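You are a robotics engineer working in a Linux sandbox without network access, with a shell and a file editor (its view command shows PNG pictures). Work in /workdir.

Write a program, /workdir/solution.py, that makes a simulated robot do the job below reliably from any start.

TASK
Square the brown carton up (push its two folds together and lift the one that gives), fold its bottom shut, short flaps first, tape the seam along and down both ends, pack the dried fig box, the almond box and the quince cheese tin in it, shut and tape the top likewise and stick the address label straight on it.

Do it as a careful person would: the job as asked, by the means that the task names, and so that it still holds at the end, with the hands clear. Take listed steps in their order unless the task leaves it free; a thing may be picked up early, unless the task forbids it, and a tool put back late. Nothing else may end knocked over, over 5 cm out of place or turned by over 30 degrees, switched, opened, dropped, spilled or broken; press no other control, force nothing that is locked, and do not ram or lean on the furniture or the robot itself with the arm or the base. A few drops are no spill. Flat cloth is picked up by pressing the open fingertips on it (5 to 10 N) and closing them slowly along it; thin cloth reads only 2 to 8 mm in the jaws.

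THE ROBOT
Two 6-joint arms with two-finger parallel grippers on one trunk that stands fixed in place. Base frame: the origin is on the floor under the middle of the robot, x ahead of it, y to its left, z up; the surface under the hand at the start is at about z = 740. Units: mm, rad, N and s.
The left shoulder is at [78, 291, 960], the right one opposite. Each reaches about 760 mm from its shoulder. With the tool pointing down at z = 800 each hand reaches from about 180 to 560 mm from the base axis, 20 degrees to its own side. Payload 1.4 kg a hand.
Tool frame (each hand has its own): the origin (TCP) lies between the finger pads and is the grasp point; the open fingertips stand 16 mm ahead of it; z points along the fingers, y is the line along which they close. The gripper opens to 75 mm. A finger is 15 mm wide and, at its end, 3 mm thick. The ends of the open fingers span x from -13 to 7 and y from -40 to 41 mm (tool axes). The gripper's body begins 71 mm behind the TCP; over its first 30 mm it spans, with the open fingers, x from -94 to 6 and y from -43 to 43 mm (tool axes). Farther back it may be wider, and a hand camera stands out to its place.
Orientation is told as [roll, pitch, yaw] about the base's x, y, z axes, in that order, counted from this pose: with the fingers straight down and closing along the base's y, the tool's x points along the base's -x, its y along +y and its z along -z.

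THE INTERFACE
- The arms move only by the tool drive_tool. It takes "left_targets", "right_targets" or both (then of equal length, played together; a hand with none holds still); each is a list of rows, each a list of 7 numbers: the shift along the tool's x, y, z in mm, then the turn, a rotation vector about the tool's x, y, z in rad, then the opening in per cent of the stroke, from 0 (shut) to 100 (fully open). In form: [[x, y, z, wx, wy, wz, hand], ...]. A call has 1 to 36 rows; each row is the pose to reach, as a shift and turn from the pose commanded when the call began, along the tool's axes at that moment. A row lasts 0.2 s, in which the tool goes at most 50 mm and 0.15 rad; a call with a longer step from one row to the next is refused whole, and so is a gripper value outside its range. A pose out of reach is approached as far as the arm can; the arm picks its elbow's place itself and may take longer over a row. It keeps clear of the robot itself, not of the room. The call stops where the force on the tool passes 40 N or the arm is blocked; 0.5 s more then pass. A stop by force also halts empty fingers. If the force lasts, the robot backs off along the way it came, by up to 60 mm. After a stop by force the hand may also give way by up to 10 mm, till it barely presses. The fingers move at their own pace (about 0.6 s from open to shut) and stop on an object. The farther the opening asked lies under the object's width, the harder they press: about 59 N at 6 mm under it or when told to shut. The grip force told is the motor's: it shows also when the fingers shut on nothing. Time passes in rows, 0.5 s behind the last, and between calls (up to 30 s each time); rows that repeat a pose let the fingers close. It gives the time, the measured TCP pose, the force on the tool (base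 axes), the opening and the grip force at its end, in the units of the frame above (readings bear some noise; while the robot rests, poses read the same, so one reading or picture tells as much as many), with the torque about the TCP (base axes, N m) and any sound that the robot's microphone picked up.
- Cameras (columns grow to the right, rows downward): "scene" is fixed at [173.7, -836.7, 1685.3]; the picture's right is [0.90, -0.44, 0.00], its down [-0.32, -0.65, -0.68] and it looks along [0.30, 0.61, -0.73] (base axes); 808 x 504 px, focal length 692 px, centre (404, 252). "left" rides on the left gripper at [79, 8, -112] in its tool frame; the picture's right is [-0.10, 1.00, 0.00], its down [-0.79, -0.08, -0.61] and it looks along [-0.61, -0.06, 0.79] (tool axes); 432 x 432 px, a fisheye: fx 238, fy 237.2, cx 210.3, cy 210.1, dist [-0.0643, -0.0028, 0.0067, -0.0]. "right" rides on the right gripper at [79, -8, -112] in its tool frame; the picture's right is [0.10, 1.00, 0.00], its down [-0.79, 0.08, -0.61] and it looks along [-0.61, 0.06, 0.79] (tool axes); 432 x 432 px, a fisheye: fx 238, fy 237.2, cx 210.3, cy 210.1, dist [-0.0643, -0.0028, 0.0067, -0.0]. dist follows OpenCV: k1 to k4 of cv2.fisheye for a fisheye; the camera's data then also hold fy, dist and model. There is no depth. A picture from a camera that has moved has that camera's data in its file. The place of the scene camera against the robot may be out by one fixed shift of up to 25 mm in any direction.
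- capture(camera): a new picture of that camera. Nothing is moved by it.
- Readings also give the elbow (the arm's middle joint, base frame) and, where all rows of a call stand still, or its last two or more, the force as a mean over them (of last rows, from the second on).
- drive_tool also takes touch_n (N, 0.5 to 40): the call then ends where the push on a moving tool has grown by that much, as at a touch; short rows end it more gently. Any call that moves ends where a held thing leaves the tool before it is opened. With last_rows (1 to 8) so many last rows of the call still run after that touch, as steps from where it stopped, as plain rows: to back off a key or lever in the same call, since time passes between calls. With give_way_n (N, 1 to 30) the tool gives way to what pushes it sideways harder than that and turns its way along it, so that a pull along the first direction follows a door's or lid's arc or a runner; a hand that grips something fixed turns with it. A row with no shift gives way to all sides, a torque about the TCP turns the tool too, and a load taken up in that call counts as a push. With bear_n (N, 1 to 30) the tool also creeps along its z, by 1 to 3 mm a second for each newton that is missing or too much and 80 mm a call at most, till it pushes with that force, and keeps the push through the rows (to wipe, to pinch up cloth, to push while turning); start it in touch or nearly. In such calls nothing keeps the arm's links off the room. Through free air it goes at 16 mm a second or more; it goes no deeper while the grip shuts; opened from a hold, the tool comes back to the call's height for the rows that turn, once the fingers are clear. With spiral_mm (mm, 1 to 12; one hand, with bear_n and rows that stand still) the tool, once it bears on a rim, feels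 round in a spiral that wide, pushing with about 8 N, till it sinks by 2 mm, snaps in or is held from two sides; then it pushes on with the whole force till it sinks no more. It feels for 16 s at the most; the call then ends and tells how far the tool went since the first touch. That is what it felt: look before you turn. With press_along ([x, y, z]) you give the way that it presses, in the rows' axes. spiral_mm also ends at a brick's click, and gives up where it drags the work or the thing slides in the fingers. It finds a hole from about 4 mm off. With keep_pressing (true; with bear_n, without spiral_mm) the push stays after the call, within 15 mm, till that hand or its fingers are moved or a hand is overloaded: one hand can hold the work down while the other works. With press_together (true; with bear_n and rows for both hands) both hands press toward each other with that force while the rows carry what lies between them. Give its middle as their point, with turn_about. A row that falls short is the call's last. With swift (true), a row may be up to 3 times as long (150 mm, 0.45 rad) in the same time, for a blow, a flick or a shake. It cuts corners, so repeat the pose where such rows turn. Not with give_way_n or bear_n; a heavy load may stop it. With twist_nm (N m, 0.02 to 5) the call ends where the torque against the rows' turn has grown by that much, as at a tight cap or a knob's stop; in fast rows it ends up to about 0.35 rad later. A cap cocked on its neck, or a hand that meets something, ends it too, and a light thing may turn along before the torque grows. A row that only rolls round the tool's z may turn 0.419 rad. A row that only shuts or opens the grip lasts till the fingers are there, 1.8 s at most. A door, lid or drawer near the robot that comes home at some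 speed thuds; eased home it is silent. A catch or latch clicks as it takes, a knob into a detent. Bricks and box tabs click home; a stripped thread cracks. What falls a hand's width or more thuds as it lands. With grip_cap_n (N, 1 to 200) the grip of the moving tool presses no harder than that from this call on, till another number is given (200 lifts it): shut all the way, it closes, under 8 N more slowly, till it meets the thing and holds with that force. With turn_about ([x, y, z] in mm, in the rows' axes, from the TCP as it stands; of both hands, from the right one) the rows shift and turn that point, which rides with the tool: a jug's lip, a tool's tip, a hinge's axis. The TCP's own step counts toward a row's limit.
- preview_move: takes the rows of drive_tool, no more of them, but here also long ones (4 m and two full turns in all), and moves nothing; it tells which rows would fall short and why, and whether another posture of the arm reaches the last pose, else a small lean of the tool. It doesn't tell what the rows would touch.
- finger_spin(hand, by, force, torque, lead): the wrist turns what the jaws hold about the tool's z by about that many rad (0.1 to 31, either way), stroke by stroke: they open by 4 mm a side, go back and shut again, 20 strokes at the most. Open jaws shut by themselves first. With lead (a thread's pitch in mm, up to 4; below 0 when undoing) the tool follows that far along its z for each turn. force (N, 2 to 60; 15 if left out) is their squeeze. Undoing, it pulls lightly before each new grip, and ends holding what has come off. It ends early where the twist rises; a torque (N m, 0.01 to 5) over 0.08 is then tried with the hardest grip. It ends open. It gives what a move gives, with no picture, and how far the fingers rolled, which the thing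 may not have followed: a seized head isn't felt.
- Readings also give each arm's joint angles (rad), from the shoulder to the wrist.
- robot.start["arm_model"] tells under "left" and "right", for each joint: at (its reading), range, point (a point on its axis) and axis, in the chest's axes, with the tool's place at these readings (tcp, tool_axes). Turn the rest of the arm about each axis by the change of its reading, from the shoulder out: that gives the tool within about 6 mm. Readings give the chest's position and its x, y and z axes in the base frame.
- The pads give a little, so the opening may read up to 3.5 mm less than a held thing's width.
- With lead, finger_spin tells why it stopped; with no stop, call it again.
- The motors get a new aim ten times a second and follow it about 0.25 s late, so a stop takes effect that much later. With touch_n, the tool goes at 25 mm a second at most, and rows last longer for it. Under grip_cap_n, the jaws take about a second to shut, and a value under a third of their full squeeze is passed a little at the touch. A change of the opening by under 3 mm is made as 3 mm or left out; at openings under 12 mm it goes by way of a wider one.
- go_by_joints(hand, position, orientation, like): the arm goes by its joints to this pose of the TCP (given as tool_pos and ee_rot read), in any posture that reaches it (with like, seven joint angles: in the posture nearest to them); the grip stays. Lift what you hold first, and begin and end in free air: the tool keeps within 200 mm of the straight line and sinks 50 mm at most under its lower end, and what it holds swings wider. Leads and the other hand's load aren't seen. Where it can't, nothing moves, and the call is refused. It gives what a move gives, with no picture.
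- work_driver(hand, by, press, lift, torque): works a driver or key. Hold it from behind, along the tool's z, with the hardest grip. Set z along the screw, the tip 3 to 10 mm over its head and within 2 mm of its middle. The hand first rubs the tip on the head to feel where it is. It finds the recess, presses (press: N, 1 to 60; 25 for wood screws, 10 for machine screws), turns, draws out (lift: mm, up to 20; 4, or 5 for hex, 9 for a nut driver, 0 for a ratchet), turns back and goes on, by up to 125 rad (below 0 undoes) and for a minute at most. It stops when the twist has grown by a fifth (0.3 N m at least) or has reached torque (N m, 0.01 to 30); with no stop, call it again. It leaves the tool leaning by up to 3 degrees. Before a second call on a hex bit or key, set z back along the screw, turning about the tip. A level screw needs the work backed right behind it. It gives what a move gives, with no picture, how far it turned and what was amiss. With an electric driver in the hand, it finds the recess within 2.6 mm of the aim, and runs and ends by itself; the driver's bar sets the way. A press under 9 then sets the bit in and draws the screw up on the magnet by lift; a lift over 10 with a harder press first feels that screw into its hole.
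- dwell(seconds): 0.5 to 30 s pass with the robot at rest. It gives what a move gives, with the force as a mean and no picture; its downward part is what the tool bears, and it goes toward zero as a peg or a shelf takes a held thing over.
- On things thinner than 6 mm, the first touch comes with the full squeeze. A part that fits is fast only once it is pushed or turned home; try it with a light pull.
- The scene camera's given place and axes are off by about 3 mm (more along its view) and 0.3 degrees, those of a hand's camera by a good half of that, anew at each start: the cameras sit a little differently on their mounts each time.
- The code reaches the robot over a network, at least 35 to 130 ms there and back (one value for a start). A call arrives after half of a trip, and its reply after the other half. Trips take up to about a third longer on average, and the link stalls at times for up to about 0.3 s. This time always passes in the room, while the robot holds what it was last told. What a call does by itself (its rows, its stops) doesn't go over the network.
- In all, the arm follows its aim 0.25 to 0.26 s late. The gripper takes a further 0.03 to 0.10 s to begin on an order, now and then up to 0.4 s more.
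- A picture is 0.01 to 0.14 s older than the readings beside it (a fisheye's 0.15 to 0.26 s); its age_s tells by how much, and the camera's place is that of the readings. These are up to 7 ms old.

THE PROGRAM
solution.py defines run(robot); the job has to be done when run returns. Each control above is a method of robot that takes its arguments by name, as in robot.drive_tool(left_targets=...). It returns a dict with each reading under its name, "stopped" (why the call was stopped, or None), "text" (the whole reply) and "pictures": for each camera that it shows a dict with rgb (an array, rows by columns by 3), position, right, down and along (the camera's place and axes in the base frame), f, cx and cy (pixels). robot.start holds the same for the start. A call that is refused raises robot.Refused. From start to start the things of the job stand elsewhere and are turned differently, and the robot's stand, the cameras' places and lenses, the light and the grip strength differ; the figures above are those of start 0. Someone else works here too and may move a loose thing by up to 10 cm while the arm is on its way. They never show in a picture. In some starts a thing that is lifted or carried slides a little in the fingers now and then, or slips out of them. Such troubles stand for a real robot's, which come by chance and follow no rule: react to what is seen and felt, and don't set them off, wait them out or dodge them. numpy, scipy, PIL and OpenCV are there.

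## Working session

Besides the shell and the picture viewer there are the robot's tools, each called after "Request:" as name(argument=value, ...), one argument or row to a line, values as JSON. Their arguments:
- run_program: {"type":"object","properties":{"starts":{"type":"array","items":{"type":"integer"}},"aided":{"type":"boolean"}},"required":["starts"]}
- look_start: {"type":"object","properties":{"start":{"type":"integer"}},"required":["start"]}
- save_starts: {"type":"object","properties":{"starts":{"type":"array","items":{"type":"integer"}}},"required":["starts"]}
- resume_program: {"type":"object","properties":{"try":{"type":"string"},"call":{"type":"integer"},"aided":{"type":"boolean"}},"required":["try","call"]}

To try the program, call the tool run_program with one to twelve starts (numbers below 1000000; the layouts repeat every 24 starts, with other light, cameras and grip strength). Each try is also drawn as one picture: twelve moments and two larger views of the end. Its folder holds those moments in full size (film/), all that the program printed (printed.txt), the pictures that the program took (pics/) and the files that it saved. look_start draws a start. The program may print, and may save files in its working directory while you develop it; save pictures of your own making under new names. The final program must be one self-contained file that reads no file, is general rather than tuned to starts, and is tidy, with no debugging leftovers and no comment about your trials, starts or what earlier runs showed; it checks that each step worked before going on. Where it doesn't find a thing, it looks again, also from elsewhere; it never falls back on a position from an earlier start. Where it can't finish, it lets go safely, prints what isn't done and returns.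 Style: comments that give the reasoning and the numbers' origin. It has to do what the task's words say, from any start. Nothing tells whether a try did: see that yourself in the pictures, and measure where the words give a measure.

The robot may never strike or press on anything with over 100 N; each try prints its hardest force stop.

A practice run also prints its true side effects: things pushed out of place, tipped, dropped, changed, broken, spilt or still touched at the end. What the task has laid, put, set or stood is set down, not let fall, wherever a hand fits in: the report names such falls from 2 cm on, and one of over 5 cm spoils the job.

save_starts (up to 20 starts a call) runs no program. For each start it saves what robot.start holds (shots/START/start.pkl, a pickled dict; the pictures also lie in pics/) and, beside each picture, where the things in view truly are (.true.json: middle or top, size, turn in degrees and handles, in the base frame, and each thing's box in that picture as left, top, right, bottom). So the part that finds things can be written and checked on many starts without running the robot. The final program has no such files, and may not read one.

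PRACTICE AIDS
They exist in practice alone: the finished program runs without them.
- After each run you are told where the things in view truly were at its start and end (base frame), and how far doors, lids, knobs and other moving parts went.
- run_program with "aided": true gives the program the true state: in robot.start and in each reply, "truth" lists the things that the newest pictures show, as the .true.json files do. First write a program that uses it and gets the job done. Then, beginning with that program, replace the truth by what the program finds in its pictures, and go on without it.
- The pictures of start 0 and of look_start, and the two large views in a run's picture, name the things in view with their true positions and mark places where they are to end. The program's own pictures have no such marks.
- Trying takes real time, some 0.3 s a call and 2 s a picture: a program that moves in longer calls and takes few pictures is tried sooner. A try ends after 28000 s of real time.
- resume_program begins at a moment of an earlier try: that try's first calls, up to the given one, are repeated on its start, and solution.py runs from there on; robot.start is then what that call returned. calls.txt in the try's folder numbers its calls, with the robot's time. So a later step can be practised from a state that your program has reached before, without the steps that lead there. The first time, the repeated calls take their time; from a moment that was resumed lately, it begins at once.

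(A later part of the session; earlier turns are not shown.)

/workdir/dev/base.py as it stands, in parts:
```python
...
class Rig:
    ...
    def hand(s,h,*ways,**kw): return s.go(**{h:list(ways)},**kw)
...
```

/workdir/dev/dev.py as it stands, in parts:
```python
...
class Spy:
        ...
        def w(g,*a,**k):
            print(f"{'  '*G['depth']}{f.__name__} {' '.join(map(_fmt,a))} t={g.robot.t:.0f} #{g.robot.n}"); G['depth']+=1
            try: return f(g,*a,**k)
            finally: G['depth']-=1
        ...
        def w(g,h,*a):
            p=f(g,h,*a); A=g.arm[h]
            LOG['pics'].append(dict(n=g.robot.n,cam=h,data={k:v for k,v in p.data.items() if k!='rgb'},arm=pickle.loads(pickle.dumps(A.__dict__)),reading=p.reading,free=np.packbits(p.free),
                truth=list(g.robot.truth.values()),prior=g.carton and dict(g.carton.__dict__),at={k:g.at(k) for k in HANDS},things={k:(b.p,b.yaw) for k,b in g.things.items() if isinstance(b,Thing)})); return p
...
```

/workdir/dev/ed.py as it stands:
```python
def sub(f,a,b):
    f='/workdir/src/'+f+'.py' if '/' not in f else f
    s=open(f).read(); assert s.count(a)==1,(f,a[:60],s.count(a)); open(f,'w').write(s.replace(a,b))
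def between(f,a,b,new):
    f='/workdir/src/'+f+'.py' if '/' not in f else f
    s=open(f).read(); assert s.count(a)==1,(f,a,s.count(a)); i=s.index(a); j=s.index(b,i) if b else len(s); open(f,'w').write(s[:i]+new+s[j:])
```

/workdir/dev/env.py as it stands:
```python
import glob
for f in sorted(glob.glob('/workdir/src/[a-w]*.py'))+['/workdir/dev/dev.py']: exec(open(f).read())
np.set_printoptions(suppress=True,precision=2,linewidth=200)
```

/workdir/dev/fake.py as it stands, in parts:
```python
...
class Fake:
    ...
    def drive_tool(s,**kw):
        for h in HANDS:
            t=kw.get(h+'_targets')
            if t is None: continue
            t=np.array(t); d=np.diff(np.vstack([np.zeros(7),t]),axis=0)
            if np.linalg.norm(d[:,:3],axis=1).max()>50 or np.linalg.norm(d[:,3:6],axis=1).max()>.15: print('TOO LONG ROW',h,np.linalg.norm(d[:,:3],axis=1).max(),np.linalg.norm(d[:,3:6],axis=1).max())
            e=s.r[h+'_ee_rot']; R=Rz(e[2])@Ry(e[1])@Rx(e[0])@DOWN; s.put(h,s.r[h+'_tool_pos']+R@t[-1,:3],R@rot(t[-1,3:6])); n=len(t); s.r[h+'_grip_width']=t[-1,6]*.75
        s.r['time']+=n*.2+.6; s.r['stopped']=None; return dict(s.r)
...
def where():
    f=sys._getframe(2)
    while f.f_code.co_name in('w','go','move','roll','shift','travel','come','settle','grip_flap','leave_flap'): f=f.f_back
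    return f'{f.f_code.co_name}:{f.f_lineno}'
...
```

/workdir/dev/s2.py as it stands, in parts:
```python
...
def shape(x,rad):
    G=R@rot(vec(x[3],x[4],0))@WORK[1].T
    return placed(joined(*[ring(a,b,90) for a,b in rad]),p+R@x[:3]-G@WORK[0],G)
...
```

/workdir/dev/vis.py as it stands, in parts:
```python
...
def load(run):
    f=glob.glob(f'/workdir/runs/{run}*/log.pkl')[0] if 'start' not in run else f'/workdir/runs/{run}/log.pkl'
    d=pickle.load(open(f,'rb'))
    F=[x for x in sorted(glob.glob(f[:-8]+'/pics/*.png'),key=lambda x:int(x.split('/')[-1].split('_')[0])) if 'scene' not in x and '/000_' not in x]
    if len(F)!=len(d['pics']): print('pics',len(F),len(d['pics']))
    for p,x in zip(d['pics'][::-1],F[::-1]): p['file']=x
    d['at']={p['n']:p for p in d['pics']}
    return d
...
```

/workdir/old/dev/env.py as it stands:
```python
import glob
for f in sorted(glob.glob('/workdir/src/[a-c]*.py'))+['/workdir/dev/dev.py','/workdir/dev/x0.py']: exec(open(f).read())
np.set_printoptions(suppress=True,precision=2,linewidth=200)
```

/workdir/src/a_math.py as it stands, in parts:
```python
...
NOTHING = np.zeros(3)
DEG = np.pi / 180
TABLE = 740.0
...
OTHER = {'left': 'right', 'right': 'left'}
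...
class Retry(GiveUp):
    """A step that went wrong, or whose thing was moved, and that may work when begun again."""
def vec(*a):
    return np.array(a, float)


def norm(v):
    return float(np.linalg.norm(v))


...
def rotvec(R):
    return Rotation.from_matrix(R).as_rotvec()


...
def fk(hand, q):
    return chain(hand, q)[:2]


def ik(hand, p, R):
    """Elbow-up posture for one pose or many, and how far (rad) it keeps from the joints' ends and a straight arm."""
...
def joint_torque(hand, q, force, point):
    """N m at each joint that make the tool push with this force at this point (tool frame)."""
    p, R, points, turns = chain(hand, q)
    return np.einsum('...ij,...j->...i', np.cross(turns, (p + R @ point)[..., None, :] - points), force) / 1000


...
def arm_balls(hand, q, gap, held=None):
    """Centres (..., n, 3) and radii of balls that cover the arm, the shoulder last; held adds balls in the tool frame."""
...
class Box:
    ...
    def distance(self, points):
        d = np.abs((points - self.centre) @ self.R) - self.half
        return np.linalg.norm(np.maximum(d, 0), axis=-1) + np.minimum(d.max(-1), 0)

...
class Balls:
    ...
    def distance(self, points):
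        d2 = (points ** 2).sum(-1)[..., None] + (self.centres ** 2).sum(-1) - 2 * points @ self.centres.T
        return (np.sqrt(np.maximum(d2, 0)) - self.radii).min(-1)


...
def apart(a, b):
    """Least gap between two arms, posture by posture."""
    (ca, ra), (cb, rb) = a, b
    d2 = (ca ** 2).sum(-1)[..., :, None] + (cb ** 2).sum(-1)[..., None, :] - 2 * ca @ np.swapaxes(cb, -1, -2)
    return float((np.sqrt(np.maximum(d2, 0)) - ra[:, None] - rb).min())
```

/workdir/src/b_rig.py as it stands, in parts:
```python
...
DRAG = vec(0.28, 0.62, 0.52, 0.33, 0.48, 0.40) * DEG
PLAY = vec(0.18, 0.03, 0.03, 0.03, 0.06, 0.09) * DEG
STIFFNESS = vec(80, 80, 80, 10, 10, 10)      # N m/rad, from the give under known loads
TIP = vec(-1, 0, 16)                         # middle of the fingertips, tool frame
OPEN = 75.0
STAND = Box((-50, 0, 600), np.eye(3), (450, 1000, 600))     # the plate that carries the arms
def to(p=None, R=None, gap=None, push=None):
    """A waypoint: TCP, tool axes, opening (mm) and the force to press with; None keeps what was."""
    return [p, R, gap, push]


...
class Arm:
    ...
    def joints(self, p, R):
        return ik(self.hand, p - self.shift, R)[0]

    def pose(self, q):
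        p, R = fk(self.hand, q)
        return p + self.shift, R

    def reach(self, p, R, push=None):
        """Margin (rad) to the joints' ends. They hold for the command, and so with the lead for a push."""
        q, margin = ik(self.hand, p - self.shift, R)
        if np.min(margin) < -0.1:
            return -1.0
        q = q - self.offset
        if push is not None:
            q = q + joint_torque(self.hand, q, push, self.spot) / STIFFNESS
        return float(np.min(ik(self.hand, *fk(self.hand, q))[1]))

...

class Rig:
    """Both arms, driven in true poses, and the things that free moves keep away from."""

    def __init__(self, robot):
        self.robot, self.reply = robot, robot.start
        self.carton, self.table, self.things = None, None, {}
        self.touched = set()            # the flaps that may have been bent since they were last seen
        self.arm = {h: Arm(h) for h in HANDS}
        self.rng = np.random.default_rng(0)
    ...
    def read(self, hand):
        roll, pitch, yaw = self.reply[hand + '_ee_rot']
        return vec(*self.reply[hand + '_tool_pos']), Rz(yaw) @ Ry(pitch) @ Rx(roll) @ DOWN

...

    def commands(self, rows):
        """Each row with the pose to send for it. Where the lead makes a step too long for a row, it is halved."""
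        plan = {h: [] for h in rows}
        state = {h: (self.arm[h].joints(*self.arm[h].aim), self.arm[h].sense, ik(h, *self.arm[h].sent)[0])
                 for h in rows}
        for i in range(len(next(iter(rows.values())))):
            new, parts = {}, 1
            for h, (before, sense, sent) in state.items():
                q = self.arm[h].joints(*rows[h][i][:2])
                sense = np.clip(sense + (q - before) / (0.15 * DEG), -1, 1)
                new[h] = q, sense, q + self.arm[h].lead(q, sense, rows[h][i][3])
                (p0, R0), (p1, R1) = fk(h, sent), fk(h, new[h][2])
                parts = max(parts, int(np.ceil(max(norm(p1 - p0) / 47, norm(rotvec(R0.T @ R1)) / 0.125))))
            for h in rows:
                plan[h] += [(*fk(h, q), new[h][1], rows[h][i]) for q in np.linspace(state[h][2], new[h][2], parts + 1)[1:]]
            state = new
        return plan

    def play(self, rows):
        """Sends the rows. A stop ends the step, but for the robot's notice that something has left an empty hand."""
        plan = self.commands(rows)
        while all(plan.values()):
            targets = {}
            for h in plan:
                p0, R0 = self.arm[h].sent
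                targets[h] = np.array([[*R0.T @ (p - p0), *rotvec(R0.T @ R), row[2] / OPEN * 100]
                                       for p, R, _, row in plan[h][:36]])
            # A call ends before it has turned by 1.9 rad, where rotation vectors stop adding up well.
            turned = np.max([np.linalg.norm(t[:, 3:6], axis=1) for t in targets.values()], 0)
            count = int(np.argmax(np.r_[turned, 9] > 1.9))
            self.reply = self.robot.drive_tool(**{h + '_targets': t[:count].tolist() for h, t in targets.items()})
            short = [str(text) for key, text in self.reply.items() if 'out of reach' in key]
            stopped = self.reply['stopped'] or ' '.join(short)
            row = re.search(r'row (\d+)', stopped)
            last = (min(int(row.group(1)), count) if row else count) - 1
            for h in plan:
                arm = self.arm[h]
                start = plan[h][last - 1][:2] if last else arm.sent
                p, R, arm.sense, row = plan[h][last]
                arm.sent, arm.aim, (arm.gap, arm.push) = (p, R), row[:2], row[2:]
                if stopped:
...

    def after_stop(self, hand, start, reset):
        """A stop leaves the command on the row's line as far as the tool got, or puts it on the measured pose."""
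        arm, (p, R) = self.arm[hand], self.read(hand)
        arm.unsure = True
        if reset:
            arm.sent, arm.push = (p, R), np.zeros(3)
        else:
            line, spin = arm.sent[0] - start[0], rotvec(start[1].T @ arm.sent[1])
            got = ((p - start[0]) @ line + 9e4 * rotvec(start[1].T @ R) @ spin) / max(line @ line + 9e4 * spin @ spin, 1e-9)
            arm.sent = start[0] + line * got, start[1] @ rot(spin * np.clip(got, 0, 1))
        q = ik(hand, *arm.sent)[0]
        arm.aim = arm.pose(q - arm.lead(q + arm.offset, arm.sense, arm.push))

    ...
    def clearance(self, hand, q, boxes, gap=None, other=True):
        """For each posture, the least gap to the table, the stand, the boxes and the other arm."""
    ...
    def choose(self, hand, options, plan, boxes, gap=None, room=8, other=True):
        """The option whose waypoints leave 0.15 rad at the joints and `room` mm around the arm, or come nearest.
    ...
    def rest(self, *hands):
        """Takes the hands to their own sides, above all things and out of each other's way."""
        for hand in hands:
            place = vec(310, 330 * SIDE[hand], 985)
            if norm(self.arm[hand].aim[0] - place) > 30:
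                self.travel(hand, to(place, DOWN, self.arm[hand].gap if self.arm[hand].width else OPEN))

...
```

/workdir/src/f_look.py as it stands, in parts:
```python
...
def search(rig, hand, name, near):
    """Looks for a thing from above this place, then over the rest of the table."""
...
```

```bash
cd /workdir && sed -n 1,150p src/g_start.py; cat dev/fake.py | head -80
```

```text
# ---------------------------------------------------------------- making room

# The carton is worked on in the middle, where both hands reach; nothing loose stays here.
WORK_ZONE = Box((480, -75, TABLE), np.eye(3), (400, 490, 400))


def outline(boxes):
    return np.vstack([box_shape([box])[0][::3] for box in boxes])


def crowding(points, boxes, room):
    """0 if the points keep this far off all boxes, 1 if they touch one, and more if they lie in it."""
    return max(0.0, 1 - min(box.distance(points).min() for box in boxes) / room)


def overhang(rig, points, margin):
    return max(0.0, 1 + rig.table.distance(points).max() / margin)


def grip_on(size, pitch, off, tilt=0.0):
    """The hand's pose in the frame of a box or tin: across its width, with the tips 16 mm below its top."""
    R = Rx(tilt) @ axes(vec(np.sin(pitch), 0, -np.cos(pitch)), X)
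    return vec(off, 0, size[2] / 2 - 16) - R @ TIP, R


def on_thing(thing, grip, above=0.0, gap=None):
    return to(thing.p + thing.R @ grip[0] + Z * above, thing.R @ grip[1], gap)


def down_to(thing, grip):
    return [on_thing(thing, grip, 70), on_thing(thing, grip)]


def carry(rig, hand, name, grip):
    """Tells the arm what it holds: its width, its weight, and balls that cover it."""
    arm, inside = rig.arm[hand], lambda p: (p - grip[0]) @ grip[1]
    if name == 'gun':
        balls, arm.width, arm.load, arm.spot = GUN_BALLS, HANDLE_WIDTH, (5, inside(vec(0, -15, 0))), inside(ROLLER)
    else:
        x, y, r = GOODS[name] / 2
        balls = np.array([(a, b, 0, r + 2) for a in np.linspace(r - x, x - r, 4) for b in (r - y, y - r)])
        arm.width, arm.load = 2 * y, (1.5, inside(NOTHING))
    arm.holding, arm.grip, arm.held = name, grip, np.c_[inside(balls[:, :3]), balls[:, 3]]


def measure_grip(rig, hand):
    """Sees how the held thing lies in the hand now: between flat jaws it can slide two ways and pivot."""
    arm = rig.arm[hand]
    name, (place, turn) = arm.holding, arm.grip
    rig.check_grip(hand, name)
    colour, shape = ('brown', ROLL) if name == 'gun' else (KINDS[name].colour, KINDS[name].shape)
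    picture = snap(rig, hand, True)
    p, R = arm.pose(picture.reading + arm.offset)

    def seen(x):
        own = R @ rot(vec(0, x[3], 0)) @ turn.T
        return placed(shape, p + R @ x[:3] - own @ place, own)

    fits = [refine(picture, colour, seen, (slide, 0, 0, 0), (6, 1.5, 3, 0.08), 12) for slide in (0, -12, 12, -24, 24)]
    fit = max(fits, key=lambda fit: fit.score)
    if fit.share > 0.7 and fit.matched > 15:
        turn = turn @ rot(vec(0, -fit.x[3], 0))
        carry(rig, hand, name, (place - turn @ fit.x[:3], turn))
    return fit


def opening_for(name):
    return 50 if name == 'gun' else OPEN


def take(rig, hand, name, grip):
    """Lifts a thing off the table. The card boxes and the tin get half the grip that the gun needs."""
    rig.rest(OTHER[hand])
    rig.come(hand, on_thing(rig.things[name], grip, 70, opening_for(name)))
    thing = find(rig, hand, name)
    rig.move(hand, on_thing(thing, grip, 45), on_thing(thing, grip), speed=12, hold=1)
    rig.grip(hand, 0, 200 if name == 'gun' else 30)
    carry(rig, hand, name, grip)
    try:
        rig.check_grip(hand, name)
    except Retry:
        rig.arm[hand].empty()
        rig.grip(hand, opening_for(name))
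        rig.move(hand, on_thing(thing, grip, 70), speed=12)
        raise
    rig.move(hand, on_thing(thing, grip, 40), speed=10, hold=1)
    rig.check_grip(hand, name)


def put(rig, hand, thing):
    """Sets the held thing down where `thing` says. The arm takes off its weight before the fingers open."""
    rig.come(hand, on_thing(thing, rig.arm[hand].grip, 40))
    measure_grip(rig, hand)
    grip = rig.arm[hand].grip
    rig.move(hand, on_thing(thing, grip, 25), on_thing(thing, grip, 1), speed=7)
    rig.arm[hand].empty()
    rig.move(hand, to(), hold=1)
    rig.grip(hand, opening_for(thing.name))
    rig.things[thing.name] = thing
    rig.move(hand, on_thing(thing, grip, 70), speed=20)


def put_back(rig, hand):
    """Empties a hand that trouble has left holding something."""
    if rig.arm[hand].holding:
        put(rig, hand, rig.things[rig.arm[hand].holding])


def both_ends(thing):
    """A box looks the same from both ends, a tin from all sides."""
    return [thing.at(thing.p, thing.yaw + turn * DEG) for turn in range(0, 360, 20 if thing.name == 'tin' else 180)]


@persistent
def set_aside(rig, name, keep_out):
    """Moves one of the goods, unless it lies outside these boxes and so that the hand can take it for packing."""
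    hand, size, packing = OWNER[name], GOODS[name], packing_grip(name)
    put_back(rig, hand)
    others, now = rig.room([name]), rig.things[name]
    fixed = [box for key, box in rig.things.items() if key != name]

    def cost(thing):
        points = outline([thing])
        return crowding(points, keep_out, 20) + crowding(points, fixed, 45) / 2 + overhang(rig, points, 15)

    if cost(now) < 0.3 and rig.choose(hand, [(0, t) for t in both_ends(now)], lambda t: down_to(t, packing), others, OPEN,
                                      other=False)[0] > 0.7:
        return
    options = [(abs(pitch) / 150 + abs(off) / 200 + abs(tilt) / 40, thing, grip_on(size, pitch * DEG, off, tilt * DEG))
               for thing, pitch, off, tilt in product(both_ends(now), (0, -15, 15, -30), (0, -20, 20), (0, -10, 10))
               if name != 'tin' or not (off or tilt)]
    rig.things[name], grip = rig.choose(hand, options, down_to, others, OPEN, other=False)[1]
    options = []
    for x, y, turn in product(range(290, 541, 25), range(210, 621, 25), (-60, -30, 0, 30, 60)):
        p = vec(x, y * SIDE[hand], KINDS[name].height)
        thing = now.at(p, heading(mount(hand) - p) + turn * DEG)
        options.append((cost(thing) + norm(p - now.p) / 3000 + abs(turn) / 1000, thing))
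    place, = rig.choose(hand, options, lambda t: down_to(t, packing) + down_to(t, grip), others, OPEN, other=False)[1]
    take(rig, hand, name, grip)
    put(rig, hand, place)


# ---------------------------------------------------------------- squaring the carton up

def flat_room(c):
    """The room that squaring takes: the carton flat, and with its left wall rising and leaning over."""
    return [box for skew in (FLAT, SQUARE, 135 * DEG) for box in c.raised(skew).boxes()]

# offline stand-in: follows commands exactly; perception = the model's own state. usage: fake.py [layout ...]
import sys,pickle,glob,json,numpy as np,time
src=open('/workdir/solution.py').read(); ns={}; exec(src,ns); globals().update(ns)
class Fake:
    Refused=RuntimeError
    def __init__(s,k,st=None):
        s.start=pickle.load(open(f'/workdir/shots/{k}/start.pkl','rb')); s.r={k:v for k,v in s.start.items()}
        if st:
            for h in HANDS: s.put(h,*st['arm'][h]['sent'])
            s.start=dict(s.r)
    def put(s,h,p,R): s.r[h+'_tool_pos']=list(p); s.r[h+'_ee_rot']=list(Rotation.from_matrix(R@DOWN).as_euler('xyz'))
    def drive_tool(s,**kw):
        for h in HANDS:
            t=kw.get(h+'_targets')
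            if t is None: continue
            t=np.array(t); d=np.diff(np.vstack([np.zeros(7),t]),axis=0)
            if np.linalg.norm(d[:,:3],axis=1).max()>50 or np.linalg.norm(d[:,3:6],axis=1).max()>.15: print('TOO LONG ROW',h,np.linalg.norm(d[:,:3],axis=1).max(),np.linalg.norm(d[:,3:6],axis=1).max())
            e=s.r[h+'_ee_rot']; R=Rz(e[2])@Ry(e[1])@Rx(e[0])@DOWN; s.put(h,s.r[h+'_tool_pos']+R@t[-1,:3],R@rot(t[-1,3:6])); n=len(t); s.r[h+'_grip_width']=t[-1,6]*.75
        s.r['time']+=n*.2+.6; s.r['stopped']=None; return dict(s.r)
    def go_by_joints(s,**k): return dict(s.r)
    def dwell(s,seconds): s.r['time']+=seconds; return dict(s.r)
play=ns['Rig'].play
def where():
    f=sys._getframe(2)
    while f.f_code.co_name in('w','go','move','roll','shift','travel','come','settle','grip_flap','leave_flap'): f=f.f_back
    return f'{f.f_code.co_name}:{f.f_lineno}'
def checked(g,rows,**kw):
    q={h:g.arm[h].joints(np.array([r[0] for r in rows[h]]),np.array([r[1] for r in rows[h]])) if h in rows else g.arm[h].joints(*g.arm[h].aim) for h in HANDS}
    b={h:g.arm[h].balls(q[h],rows[h][-1][2] if h in rows else None) for h in HANDS}; ap=apart(b['left'],b['right'])
    m={h[0]:round(g.arm[h].reach(np.array([r[0] for r in rows[h]]),np.array([r[1] for r in rows[h]]),np.array([r[3] for r in rows[h]])),2) for h in rows}
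    held=[a.holding for a in g.arm.values()]
    ob={h[0]:min((round(clear_of(b[h],[t])),k) for k,t in list(g.things.items()) if k not in held and (k!=G.get('taking'))) for h in rows}
    st={h[0]:round(clear_of((b[h][0][...,:-2,:]-g.arm[h].shift,b[h][1][:-2]),[STAND])) for h in rows}
    if ap<24 or min(m.values())<.02 or min(ob.values())[0]<3 or min(st.values())<3: print(f'   !! t={g.reply["time"]:.0f} {where()} apart {ap:.0f} reach {m} obst {ob} stand {st}')
    return play(g,rows,**kw)
ns['Rig'].play=checked; ns['DRY']=True; ns['Rig'].check_grip=lambda *a:None
class _F:
    def __init__(s,c): s.carton,s.score=(c.but(skew=87*DEG) if c.skew<SQUARE and c.flaps[UP,'right']>.5 else c),c.skew
ns['Rig'].miss=lambda *a:np.zeros(3)
def _find(g,h,n): G['taking']=n; return g.things[n]
ns.update(snap=lambda *a:None,carton_in=lambda p,c,*a:_F(c),carton_near=lambda p,c,*a:_F(c),find=_find,measure_grip=lambda *a:None,swing=lambda s,w:s[0][1].flaps[UP,w],refit=lambda p,c:_F(c),taped=lambda g:[g.touched.clear()],show=lambda *a:None)
if 'dry_hooks' in ns: ns['dry_hooks']()
np.set_printoptions(suppress=True,precision=2,linewidth=200); ns['hooks'](); G['quiet']='-q' in sys.argv
args=[a for a in sys.argv[1:] if a[0]!='-']
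for k in args or [None]:
    st=ns['ST']
    if k: print('=========',k); st=pickle.load(open('/workdir/dev/surveys.pkl','rb'))[int(k)]
    st=pickle.loads(st); t0=time.process_time(); spy=ns['Spy'](Fake(k or 6,st)); G['depth']=0
    try: ns['exp'](ns['restore'](spy,st))
    except GiveUp as e: print('GIVEUP',e)
    print(f'sim {spy.t:.0f} cpu {time.process_time()-t0:.0f}')
```

```bash
cd /workdir && export OMP_NUM_THREADS=1 && cat > /tmp/g.py <<'E'
exec(open('/workdir/dev/vis.py').read())
import glob
np.set_printoptions(precision=3,suppress=True,linewidth=200)
A=[]
for f in sorted(glob.glob('runs/06[3-9]*/log.pkl')+glob.glob('runs/07*/log.pkl')):
    d=pickle.load(open(f,'rb')); B=[]
    for p in d.get('plays',[]):
        if p['load'] is not None and p['load'][0]>3 and not p['push'].any() and 'roll' not in p['who'] and 'put' not in p['who'] and 'take' not in p['who']:
            t=joint_torque(p['h'],p['read'],p['load'][0]*Z,p['load'][1])/STIFFNESS
            B.append(np.r_[p['sent']-p['read'],t,p['sense']])
    if len(B)>5:
        B=np.array(B); s=f[5:15]
        for j in (1,2,3,4,5):
            M=np.c_[B[:,6+j],B[:,12+j],B[:,12+j]*abs(B[:,6+j])]; x=np.linalg.lstsq(M[:,:2],B[:,j],rcond=None)[0]; s+=f' | q{j+1} {x} max {abs(B[:,6+j]).max():.3f} r{np.std(M[:,:2]@x-B[:,j]):.3f}'
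        print(s,len(B)); A.append(B)
B=np.vstack(A)
for j in range(1,6):
    M=np.c_[B[:,6+j],B[:,12+j],B[:,12+j]*abs(B[:,6+j])]; x=np.linalg.lstsq(M,B[:,j],rcond=None)[0]; print(j+1,x,np.std(M@x-B[:,j]))
E
python3 /tmp/g.py
```

```text
064_start1 | q2 [0.293 0.024] max 0.033 r0.017 | q3 [2.023 0.044] max 0.029 r0.048 | q4 [0.865 0.02 ] max 0.125 r0.027 | q5 [0.712 0.007] max 0.045 r0.008 | q6 [0.986 0.007] max 0.061 r0.003 18
064_start4 | q2 [0.672 0.009] max 0.030 r0.008 | q3 [1.038 0.01 ] max 0.031 r0.004 | q4 [0.624 0.023] max 0.125 r0.027 | q5 [0.941 0.002] max 0.029 r0.004 | q6 [ 5.16  -0.005] max 0.004 r0.009 6
067_start4 | q2 [0.882 0.009] max 0.025 r0.004 | q3 [0.856 0.011] max 0.031 r0.003 | q4 [0.821 0.009] max 0.122 r0.006 | q5 [-0.275  0.005] max 0.001 r0.004 | q6 [2.842 0.002] max 0.004 r0.003 22
2 [ 0.851 -0.103  4.633] 0.009765923677770169
3 [ 1.068  0.12  -3.773] 0.031341374290471076
4 [ 0.808  0.034 -0.185] 0.022036883629614576
5 [ 0.756  0.006 -0.02 ] 0.006355782748961849
6 [ 2.298  0.008 -1.312] 0.006850834108679352
```

```bash
cd /workdir && export OMP_NUM_THREADS=1 && cp -r src old/src_070 && cat > /tmp/e.py <<'E'
exec(open('dev/ed.py').read())
between('b_rig','    def reach(self, p, R, push=None):','class Rig:','''    def strain(self, q, push):
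        """How far the joints give under the load and a push."""
        torque = joint_torque(self.hand, q, push, self.spot)
        if self.load is not None:
            torque = torque + joint_torque(self.hand, q, self.load[0] * Z, self.load[1])
        return torque / STIFFNESS

    def lead(self, q, sense, push):
        """How far the command has to lie beyond a true posture: reading error, strain and friction."""
        strain = self.strain(q, push)
        return (DRAG + PLAY + RUB * abs(strain) * (self.load is not None)) * sense + strain + self.trim - self.offset

    def reach(self, p, R, push=NOTHING):
        """Margin (rad) to the joints' ends, which hold for the command."""
        q, margin = ik(self.hand, p - self.shift, R)
        if np.min(margin) < -0.1:
            return -1.0
        return float(np.min(ik(self.hand, *fk(self.hand, q - self.offset + self.strain(q, push)))[1]))

    def balls(self, q, gap=None):
        gap = self.gap if gap is None else gap
        centres, radii = arm_balls(self.hand, q, max(gap, self.width or 0), self.held)
        return centres + self.shift, radii

    def commanded(self, q, push, gap=None):
        """The arm as the robot's own guard sees it, which refuses rows that bring the two within some 15 mm."""
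        return arm_balls(self.hand, q - self.offset + self.strain(q, push), self.gap if gap is None else gap)

    def along(self, ways):
        """The postures and pushes of a list of waypoints."""
        return (self.joints(np.array([w[0] for w in ways]), np.array([w[1] for w in ways])),
                np.array([NOTHING if w[3] is None else w[3] for w in ways]))


''')
sub('b_rig',"STIFFNESS = vec","RUB = vec(0, 0, 0, 0.11, 0.11, 0.11)         # the share of a carried load that adds to the wrist's friction\nSTIFFNESS = vec")
between('b_rig','    def commands(self, rows):','    def after_stop','''    def commands(self, rows):
        """For each row: the pose to send, the joints' sense, and its number. A step that the lead makes too long is split."""
        plan = {h: [] for h in rows}
        state = {h: (self.arm[h].joints(*self.arm[h].aim), self.arm[h].sense, ik(h, *self.arm[h].sent)[0])
                 for h in rows}
        for i in range(min(35, *map(len, rows.values()))):
            new, parts = {}, 1
            for h, (before, sense, sent) in state.items():
                q = self.arm[h].joints(*rows[h][i][:2])
                sense = np.clip(sense + (q - before) / (0.15 * DEG), -1, 1)
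                new[h] = q, sense, q + self.arm[h].lead(q, sense, rows[h][i][3])
                (p0, R0), (p1, R1) = fk(h, sent), fk(h, new[h][2])
                parts = max(parts, int(np.ceil(max(norm(p1 - p0) / 47, norm(rotvec(R0.T @ R1)) / 0.125))))
            for h in rows:
                plan[h] += [(*fk(h, q), new[h][1], i) for q in np.linspace(state[h][2], new[h][2], parts + 1)[1:]]
            state = new
        return plan

    def braced(self, hand, entry, push):
        """The same posture with the big joints pulling against their friction and the wrist resting on its own.

        The robot takes the arm for blocked if a call ends with the tool more than 25 mm and 4 mm a newton behind
        its command. The gun on a level hand just about does that; braced, the lag is less and the force reads more.
        """
        arm, (p, R, sense, row) = self.arm[hand], entry
        q = arm.joints(*arm.pose(ik(hand, p, R)[0] + arm.offset))
        strain = arm.strain(q, push)
        if arm.load is None or norm(fk(hand, q - strain)[0] - fk(hand, q)[0]) < 25:
            return entry
        new = np.where(abs(strain * STIFFNESS) > 0.3, np.sign(strain) * (1, 1, 1, -2, -1, -1), sense)
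        return (*fk(hand, ik(hand, p, R)[0] + arm.lead(q, new, push) - arm.lead(q, sense, push)), new, row)

    def play(self, rows):
        """Sends the rows. A stop ends the step, but for the robot's notice that something has left an empty hand."""
        while all(rows.values()):
            plan = self.commands(rows)
            # A call ends before it has turned by 1.9 rad, where rotation vectors stop adding up well.
            count = min(35, *(np.argmax([norm(rotvec(self.arm[h].sent[1].T @ R)) > 1.9 for _, R, *_ in plan[h]] + [True])
                              for h in plan))
            targets = {}
            for h in plan:
                plan[h] = plan[h][:count]
                if any(self.arm[k].load for k in plan):
                    plan[h].append(self.braced(h, plan[h][-1], rows[h][plan[h][-1][3]][3]))
                p0, R0 = self.arm[h].sent
                targets[h + '_targets'] = [[*R0.T @ (p - p0), *rotvec(R0.T @ R), rows[h][i][2] / OPEN * 100]
                                           for p, R, _, i in plan[h]]
            self.reply = self.robot.drive_tool(**targets)
            short = [str(text) for key, text in self.reply.items() if 'out of reach' in key]
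            stopped = self.reply['stopped'] or ' '.join(short)
            row = re.search(r'row (\\d+)', stopped)
            for h in plan:
                arm, done = self.arm[h], plan[h][:int(row.group(1))] if row else plan[h]
                start = done[-2][:2] if done[1:] else arm.sent
                p, R, arm.sense, i = done[-1]
                arm.sent, arm.aim, (arm.gap, arm.push) = (p, R), rows[h][i][:2], rows[h][i][2:]
                if stopped:
                    self.after_stop(h, start, 'measured one' in stopped)
            if stopped and ('left the tool' not in stopped or any(self.arm[h].width for h in rows)):
                raise Retry(stopped)
            whole = not stopped and not any(entry[3] == i for entry in self.commands(rows)[h][1:])
            rows = {h: r[i + whole:] for h, r in rows.items()}

''')
E
echo
```

```text
(no output)
```

```bash
cd /workdir && export OMP_NUM_THREADS=1 && python3 - <<'E'
s=open('/tmp/e.py').read()
a=s.index("    def braced(self, hand, entry, push):"); b=s.index("''')",a)
s=s[:a]+'''    def braced(self, hand, entry, row):
        """The same posture with the big joints pulling against their friction and the wrist resting on its own.

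        The robot takes the arm for blocked if a call ends with the tool more than 25 mm and 4 mm a newton behind
        its command. The gun on a level hand just about does that; braced, the lag is less and the force reads more.
        """
        arm, (p, R, sense, i) = self.arm[hand], entry
        q = arm.joints(*row[:2])
        strain = arm.strain(q, row[3])
        if arm.load is None or norm(fk(hand, q + strain)[0] - fk(hand, q)[0]) < 25:
            return entry
        new = np.where(abs(strain * STIFFNESS) > 0.3, np.sign(strain) * (1, 1, 1, -2, -1, -1), sense)
        return *fk(hand, ik(hand, p, R)[0] + arm.lead(q, new, row[3]) - arm.lead(q, sense, row[3])), new, i

    def play(self, rows):
        """Sends the rows. A stop ends the step, but for the robot's notice that something has left an empty hand."""
        while all(rows.values()):
            plan, targets = self.commands(rows), {}
            # A call ends before it has turned by 1.9 rad, where rotation vectors stop adding up well.
            count = min(35, *(np.argmax([norm(rotvec(self.arm[h].sent[1].T @ R)) > 1.9 for _, R, *_ in plan[h]] + [True])
                              for h in plan))
            for h in plan:
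                following = plan[h][count][3] if plan[h][count:] else plan[h][-1][3] + 1
                plan[h] = plan[h][:count]
                if any(self.arm[k].load for k in plan):
                    plan[h].append(self.braced(h, plan[h][-1], rows[h][plan[h][-1][3]]))
                p0, R0 = self.arm[h].sent
                targets[h + '_targets'] = [[*R0.T @ (p - p0), *rotvec(R0.T @ R), rows[h][i][2] / OPEN * 100]
                                           for p, R, _, i in plan[h]]
            self.reply = self.robot.drive_tool(**targets)
            short = [str(text) for key, text in self.reply.items() if 'out of reach' in key]
            stopped = self.reply['stopped'] or ' '.join(short)
            row = re.search(r'row (\\\\d+)', stopped)
            for h in plan:
                arm, done = self.arm[h], plan[h][:int(row.group(1))] if row else plan[h]
                start = done[-2][:2] if done[1:] else arm.sent
                p, R, arm.sense, i = done[-1]
                arm.sent, arm.aim, (arm.gap, arm.push) = (p, R), rows[h][i][:2], rows[h][i][2:]
                if stopped:
                    self.after_stop(h, start, 'measured one' in stopped)
                    following = i
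            if stopped and ('left the tool' not in stopped or any(self.arm[h].width for h in rows)):
                raise Retry(stopped)
            rows = {h: rest[following:] for h, rest in rows.items()}

'''+s[b:]
s+='''
between('b_rig','    def clearance(self, hand, q, boxes','    def choose(',"""    def clearance(self, hand, q, boxes, gap=None, other=True, push=NOTHING):
        \\"\\"\\"For each posture, the least gap to the table, the stand, the boxes and the other arm, less 20 mm for that.

        other is True for the other arm where it stands, or the waypoints that it is going to pass.
        \\"\\"\\"
        arm, mate = self.arm[hand], self.arm[OTHER[hand]]
        centres, radii = arm.balls(q, gap)
        gaps = [centres[..., 2] - radii - TABLE] + [b.distance(centres) - radii for b in boxes]
        least = np.minimum(np.min(gaps, 0).min(-1), (STAND.distance(centres - arm.shift) - radii)[..., :-2].min(-1))
        if other:
            theirs, pushes = mate.along([to(*mate.aim, None, mate.push)] if other is True else other)
            least = np.minimum(least, np.minimum(apart((centres, radii), mate.balls(theirs)),
                                                 apart(arm.commanded(q, push, gap), mate.commanded(theirs, pushes))) - 20)
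        return least

    def judge(self, hand, ways, boxes, gap=None, other=True):
        \\"\\"\\"Least joint margin (rad) and least gap (mm) over a list of waypoints.\\"\\"\\"
        q, push = self.arm[hand].along(ways)
        reach = self.arm[hand].reach(np.array([w[0] for w in ways]), np.array([w[1] for w in ways]), push)
        return reach, float(self.clearance(hand, q, boxes, gap, other, push).min()) if reach >= 0 else -1e3

""")
between('a_math','class Balls:','def clear_of','')
s=open('src/a_math.py').read(); s=s[:s.index('def apart(')]+\'\'\'def apart(a, b):
    """For each posture of the balls a, the least gap to any of the balls b."""
    centres, radii = b[0].reshape(-1, 3), np.broadcast_to(b[1], b[0].shape[:-1]).ravel()
    d2 = (a[0] ** 2).sum(-1)[..., None] + (centres ** 2).sum(-1) - 2 * a[0] @ centres.T
    return (np.sqrt(np.maximum(d2, 0)) - radii - a[1][:, None]).min((-1, -2))
\'\'\'; open('src/a_math.py','w').write(s)
sub('g_start','(5, inside(vec(0, -15, 0)))','(4.3, inside(vec(0, -15, 0)))')
'''
open('/tmp/e.py','w').write(s)
E
python3 /tmp/e.py; grep -n "swept\|told(\|Balls\|apart(\|clear_of" src/*.py dev/fake.py; sed -n 150,339p src/g_start.py
```

```text
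src/a_math.py:204:def clear_of(balls, boxes):
src/a_math.py:210:def apart(a, b):
src/b_rig.py:289:            least = np.minimum(least, np.minimum(apart((centres, radii), mate.balls(theirs)),
src/b_rig.py:290:                                                 apart(arm.commanded(q, push, gap), mate.commanded(theirs, pushes))) - 20)
src/g_start.py:261:    pinning = rig.arm['left'].swept([pin(4, 0, lean, -14 * Z)], 0)
src/g_start.py:332:    swept = [Box(p, Rz(yaw), (2 * RIM + 30, LONG + SHORT + 30, 200)) for p, yaw in sliding_way(rig, place)]
src/g_start.py:335:        set_aside(rig, name, swept + [WORK_ZONE, fold])
src/i_tape.py:96:    plan = lambda *o: [way(*o, 25), way(*o, 0, 13), left.told(way(*o, -2, 13))]
src/i_tape.py:97:    how = rig.choose('left', options, plan, rig.arm['right'].swept(path), 0, room=15, other=False)[1]
dev/fake.py:29:    b={h:g.arm[h].balls(q[h],rows[h][-1][2] if h in rows else None) for h in HANDS}; ap=apart(b['left'],b['right'])
dev/fake.py:32:    ob={h[0]:min((round(clear_of(b[h],[t])),k) for k,t in list(g.things.items()) if k not in held and (k!=G.get('taking'))) for h in rows}
dev/fake.py:33:    st={h[0]:round(clear_of((b[h][0][...,:-2,:]-g.arm[h].shift,b[h][1][:-2]),[STAND])) for h in rows}


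def flat_place(rig):
    """Where the flat carton is squared: its flaps' edge on the table, in reach of both hands, off the fixed things."""
    fixed = [rig.things[name] for name in ('label', 'leaflet', 'gun')]
    points = outline(flat_room(lying_flat((0, 0), 0)))[::2]

    def cost(x, y):
        moved = points + vec(x, y, 0)
        return (crowding(moved, fixed, 30) + overhang(rig, moved[moved[:, 2] < TABLE + 5], 12)
                + np.hypot(x - 470, y + 120) / 400)

    return vec(*min(product(range(430, 511, 10), range(-180, -79, 10)), key=lambda xy: cost(*xy))), 0.0


def sliding_way(rig, place):
    """The carton's middle and yaw on its way to a place, by a bend that keeps it off the fixed things."""
    c, fixed = rig.carton, [rig.things[name] for name in ('label', 'leaflet', 'gun')]
    rim = (outline(c.boxes())[::2] - c.p) @ Rz(c.yaw)

    def poses(bend):
        return [(c.p + vec(*place[0] - c.p[:2], 0) * t + bend * np.sin(np.pi * t), c.yaw + wrap(place[1] - c.yaw) * t)
                for t in np.linspace(0, 1, 7)]

    def cost(bend):
        return norm(bend) / 200 + sum(crowding(p + rim @ Rz(yaw).T, fixed, 20) for p, yaw in poses(bend))

    return poses(min((vec(x, y, 0) for x, y in product((0, -20, -40, -60), (0, -30, 30))), key=cost))


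@persistent
def drag(rig, place):
    """Slides the flat or shut carton with one open hand on it: the tips grip three times as well as the table does."""
    def ways(spot, roll, lean, *stages):
        R = Rz(roll) @ DOWN @ Ry(-lean)
        return [tip_at(p + Rz(yaw) @ spot + Z * height, Rz(yaw) @ R, TIP, OPEN, push) for (p, yaw), height, push in stages]

    flat = rig.carton.skew < 30 * DEG
    spots = ([vec(x, y, BOARD + SHORT / 2 * np.sin(FLAT)) for x, y in product((0, -45, 45), (-25, -75))] if flat else
             [vec(0, y, LID) for y in (-25, 25)])
    # The carton stays some 4 degrees behind the hand's turn.
    beyond = lambda: (place[0], place[1] + np.clip(wrap(place[1] - rig.carton.yaw), -4 * DEG, 4 * DEG))
    path = sliding_way(rig, beyond())
    options = [(norm(spot[:2] - (0, -25)) / 400 + lean / 100, spot, roll * DEG, lean * DEG)
               for spot, roll, lean in product(spots, range(-180, 180, 30), (0, 12, 24))]
    plan = lambda *o: ways(*o, (path[0], 60, None), (path[-1], 60, None), *[(pose, 0, -10 * Z) for pose in path[::2]])
    plans = {h: rig.choose(h, options, plan, list(rig.things.values()), OPEN, other=False) for h in HANDS}
    hand = 'right' if plans['right'][0] > plans['left'][0] - 0.2 else 'left'
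    how = plans[hand][1]
    put_back(rig, hand)
    rig.rest(OTHER[hand])
    rig.come(hand, *ways(*how, (path[0], 60, None)))
    confirm(rig, hand)
    path = sliding_way(rig, beyond())
    rig.move(hand, *ways(*how, (path[0], 10, None)), speed=15)
    rig.move(hand, *ways(*how, (path[0], 0, None), (path[0], -1, -10 * Z)), speed=4)
    # The table's friction, 0.27 of the 13 N on it, is pushed for in advance: the soft wrist would trail by 15 mm.
    drags = [(b, -1, -10 * Z + 3 * (b[0] - a[0]) / max(norm(b[0] - a[0]), 8)) for a, b in zip(path, path[1:])]
    rig.move(hand, *ways(*how, *drags), speed=8, turn=0.05, hold=1)
    rig.carton = rig.carton.moved(*place)
    rig.move(hand, *ways(*how, (path[-1], 0, NOTHING), (path[-1], 60, None)), speed=15, hold=1)
    look(rig, hand)


def stands_at(c, place, within):
    """Whether the carton is within so many mm of the place, and a quarter as many degrees."""
    return norm(c.p[:2] - place[0]) < within and abs(wrap(c.yaw - place[1])) < within * 0.25 * DEG


def slide(rig, place, within):
    for _ in range(3):
        if not stands_at(rig.carton, place, within):
            drag(rig, place)


@persistent
def square(rig):
    """Opens the flat carton. Its creases are too stiff for a push between the folds alone, so the left hand pins the
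    lower layer while the right one lifts the fold that gives and pushes it toward the other.

    The walls spring back by 55 degrees, so they are taken to their stop at 135.
    """
    def frame():
        """Origin on the lower wall's inner face, at the fold that stays; x away, y left, z up."""
        c = rig.carton
        A = c.R @ Ry(SQUARE)
        return c.wall('near')[0] + A @ vec(0, LONG / 2, BOARD / 2), A

    # The long flap below stands out 3.5 mm beyond the short one on it. The shut tips' far corner goes onto that lip.
    corner, heel = vec(-3, 2.5, 16), vec(-3, -14.5, 16)

    def pin(ahead, height, lean, push=None):
        p, A = frame()
        R = A @ axes(vec(np.sin(lean), 0, -np.cos(lean)), Y)
        return tip_at(p + A @ vec(ahead - RIM, -120, height), R, corner, 0, None if push is None else A @ push)

    def fold(angle, radius, out, push, lean, swing):
        """The fingers, 25 mm apart, take the fold between them and swing so that the camera passes the left hand."""
        (p, A), late = frame(), np.clip(angle / (60 * DEG) - 1, 0, 1)
        R = A @ Rz(20 * DEG * late + swing) @ Rx(lean) @ Rz(-25 * DEG * late) @ DOWN
        outward = vec(0, -np.cos(angle), np.sin(angle))
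        return tip_at(p + A @ (vec(-110, -LONG, -out) + radius * outward), R, heel, 25, -push * A @ outward)

    # While the fold lies low it would slip off the slanting finger, but for the push toward the other fold.
    first = rig.carton.skew - FLAT
    arc = [(a, 141 if a < 100 * DEG else 136, 3.5, np.interp(a / DEG, [20, 55], [3.5, 0]))
           for a in np.arange(first + 5 * DEG, 137 * DEG, 5 * DEG)]
    things = list(rig.things.values())
    rig.arm['left'].spot, rig.arm['right'].spot = corner, heel
    lean, = rig.choose('left', [(abs(a - 40) / 50, a * DEG) for a in (30, 35, 40, 45)],
                       lambda a: [pin(0, 50, a), pin(0, 12, a, -14 * Z)], things, 0, room=5, other=False)[1]
    pinning = rig.arm['left'].swept([pin(4, 0, lean, -14 * Z)], 0)
    options = [(abs(a - 35) / 50 + abs(b) / 60, a * DEG, b * DEG) for a, b in product((25, 35, 45), range(-20, 21, 10))]
    how = rig.choose('right', options, lambda *o: [fold(first, 162, -8, 0, *o)] + [fold(*a, *o) for a in arc[2::4]],
                     things + pinning, 25, other=False)[1]
    rig.come('right', fold(first, 162, -70, 0, *how))
    confirm(rig, 'right')
    rig.move('right', fold(first, 162, -8, 0, *how), speed=12)
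    seen = rig.carton
    rig.come('left', pin(-8, 40, lean))
    confirm(rig, 'left')
    # The tips come in level with the upper layer's edge and go 3 mm too far: they or the carton give way.
    rig.move('left', pin(-8, 4.5, lean), speed=8)
    rig.settle('left')
    rig.move('left', pin(6.5, 4.5, lean), speed=3, hold=1)
    rig.move('left', pin(5, 0, lean), pin(4, -0.5, lean, vec(2, 0, -14)), speed=2, hold=1)
    rig.carton = seen
    rig.move('right', fold(first, 158, 5.5, 0, *how), fold(first, 143, 5.5, 0, *how), fold(first, 141, 5, 3.5, *how), speed=3, hold=1)
    rig.move('right', *[fold(*a, *how) for a in arc[:7]], speed=4)
    rig.move('right', *[fold(*a, *how) for a in arc[6:]], speed=8, hold=2)
    rig.wait(30)              # a crease that is held bent springs back less
    rig.move('right', *[fold(a * DEG, 136, 3.5, 0, *how) for a in range(130, 80, -5)], speed=10)
    A = frame()[1]
    rig.shift('right', A @ vec(0, -15, 50), speed=12)
    rig.carton = seen.raised(80 * DEG)
    rig.move('left', to(push=NOTHING), to(rig.arm['left'].aim[0] + A @ vec(-8, 0, 55)), speed=12, hold=1)
    for hand in HANDS:
        rig.arm[hand].spot = TIP
    if look(rig, 'right').skew < 62 * DEG:
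        raise Retry('the carton does not stay square')


@persistent
def stand_up(rig, xy, yaw):
    """Lifts the lying carton by its upper long flap and stands it on its other end. The flap hardly bends."""
    goal = standing(xy, yaw, False).but(skew=rig.carton.skew)

    def ways(side, tilt, lean, off):
        # A level hand is too near the shoulder, so it comes slanting down and the carton tips up into the grip.
        c = rig.carton
        start, end = (flap_hold(k, 'far', side, -3 * DEG, lean, off) for k in (c, goal))
        R0 = flap_hold(c, 'far', side, -tilt, lean, off)[1]
        corners = (np.vstack([box.corners() for box in c.boxes()]) - start[0]) @ start[1]
        path = [to(start[0] + c.R[:, 2] * 48, R0, 50), to(start[0], R0), to(start[0] + 8 * Z, R0), to(start[0] + 58 * Z, R0)]
        for t in np.linspace(0, 1, 9)[1:]:
            p, R = start[0] + (end[0] - start[0]) * t, R0 @ rot(rotvec(R0.T @ end[1]) * t)
            path.append(to(vec(*p[:2], TABLE + 28 - (corners @ R[2]).min()), R))
        return path + [end, flap_hold(goal, 'far', side, 0, lean, off)]

    options = lambda hand: [(abs(tilt - 22) / 60 + abs(lean - 52) / 100 + abs(off - 40) / 300, SIDE[hand], tilt * DEG, lean * DEG, off)
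                            for tilt, lean, off in product((20, 25, 30, 35), range(40, 77, 6), (10, 40, 70))]
    plans = {h: rig.choose(h, options(h), ways, list(rig.things.values()), 50, other=False) for h in HANDS}
    hand = max(HANDS, key=lambda h: plans[h][0])
    how = plans[hand][1]
    rig.arm[hand].spot = NOTHING
    rig.rest(OTHER[hand])
    rig.come(hand, ways(*how)[0])
    confirm(rig, hand)
    path = ways(*how)
    rig.move(hand, path[1], speed=10)
    grip_flap(rig, hand, to(path[2][0], gap=0))
    rig.move(hand, *path[3:-2], speed=12, turn=0.08, hold=1)
    rig.carton = goal
    rig.move(hand, *path[-2:], speed=5, turn=0.06, hold=1)
    leave_flap(rig, hand)
    look(rig, hand)


def open_carton(rig):
    """Clears the middle of the table, brings the flat carton there, squares it up and stands it bottom up."""
    home = park_gun(rig)
    place = flat_place(rig)
    swept = [Box(p, Rz(yaw), (2 * RIM + 30, LONG + SHORT + 30, 200)) for p, yaw in sliding_way(rig, place)]
    fold = Box(vec(*place[0] - (110, 185), TABLE), np.eye(3), (120, 90, 200))       # where the right hand comes down
    for name in sorted(GOODS, key=lambda name: -abs(rig.things[name].p[1])):
        set_aside(rig, name, swept + [WORK_ZONE, fold])
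    slide(rig, place, 18)
    square(rig)
    stand_up(rig, *BOTTOM)
    return home
```

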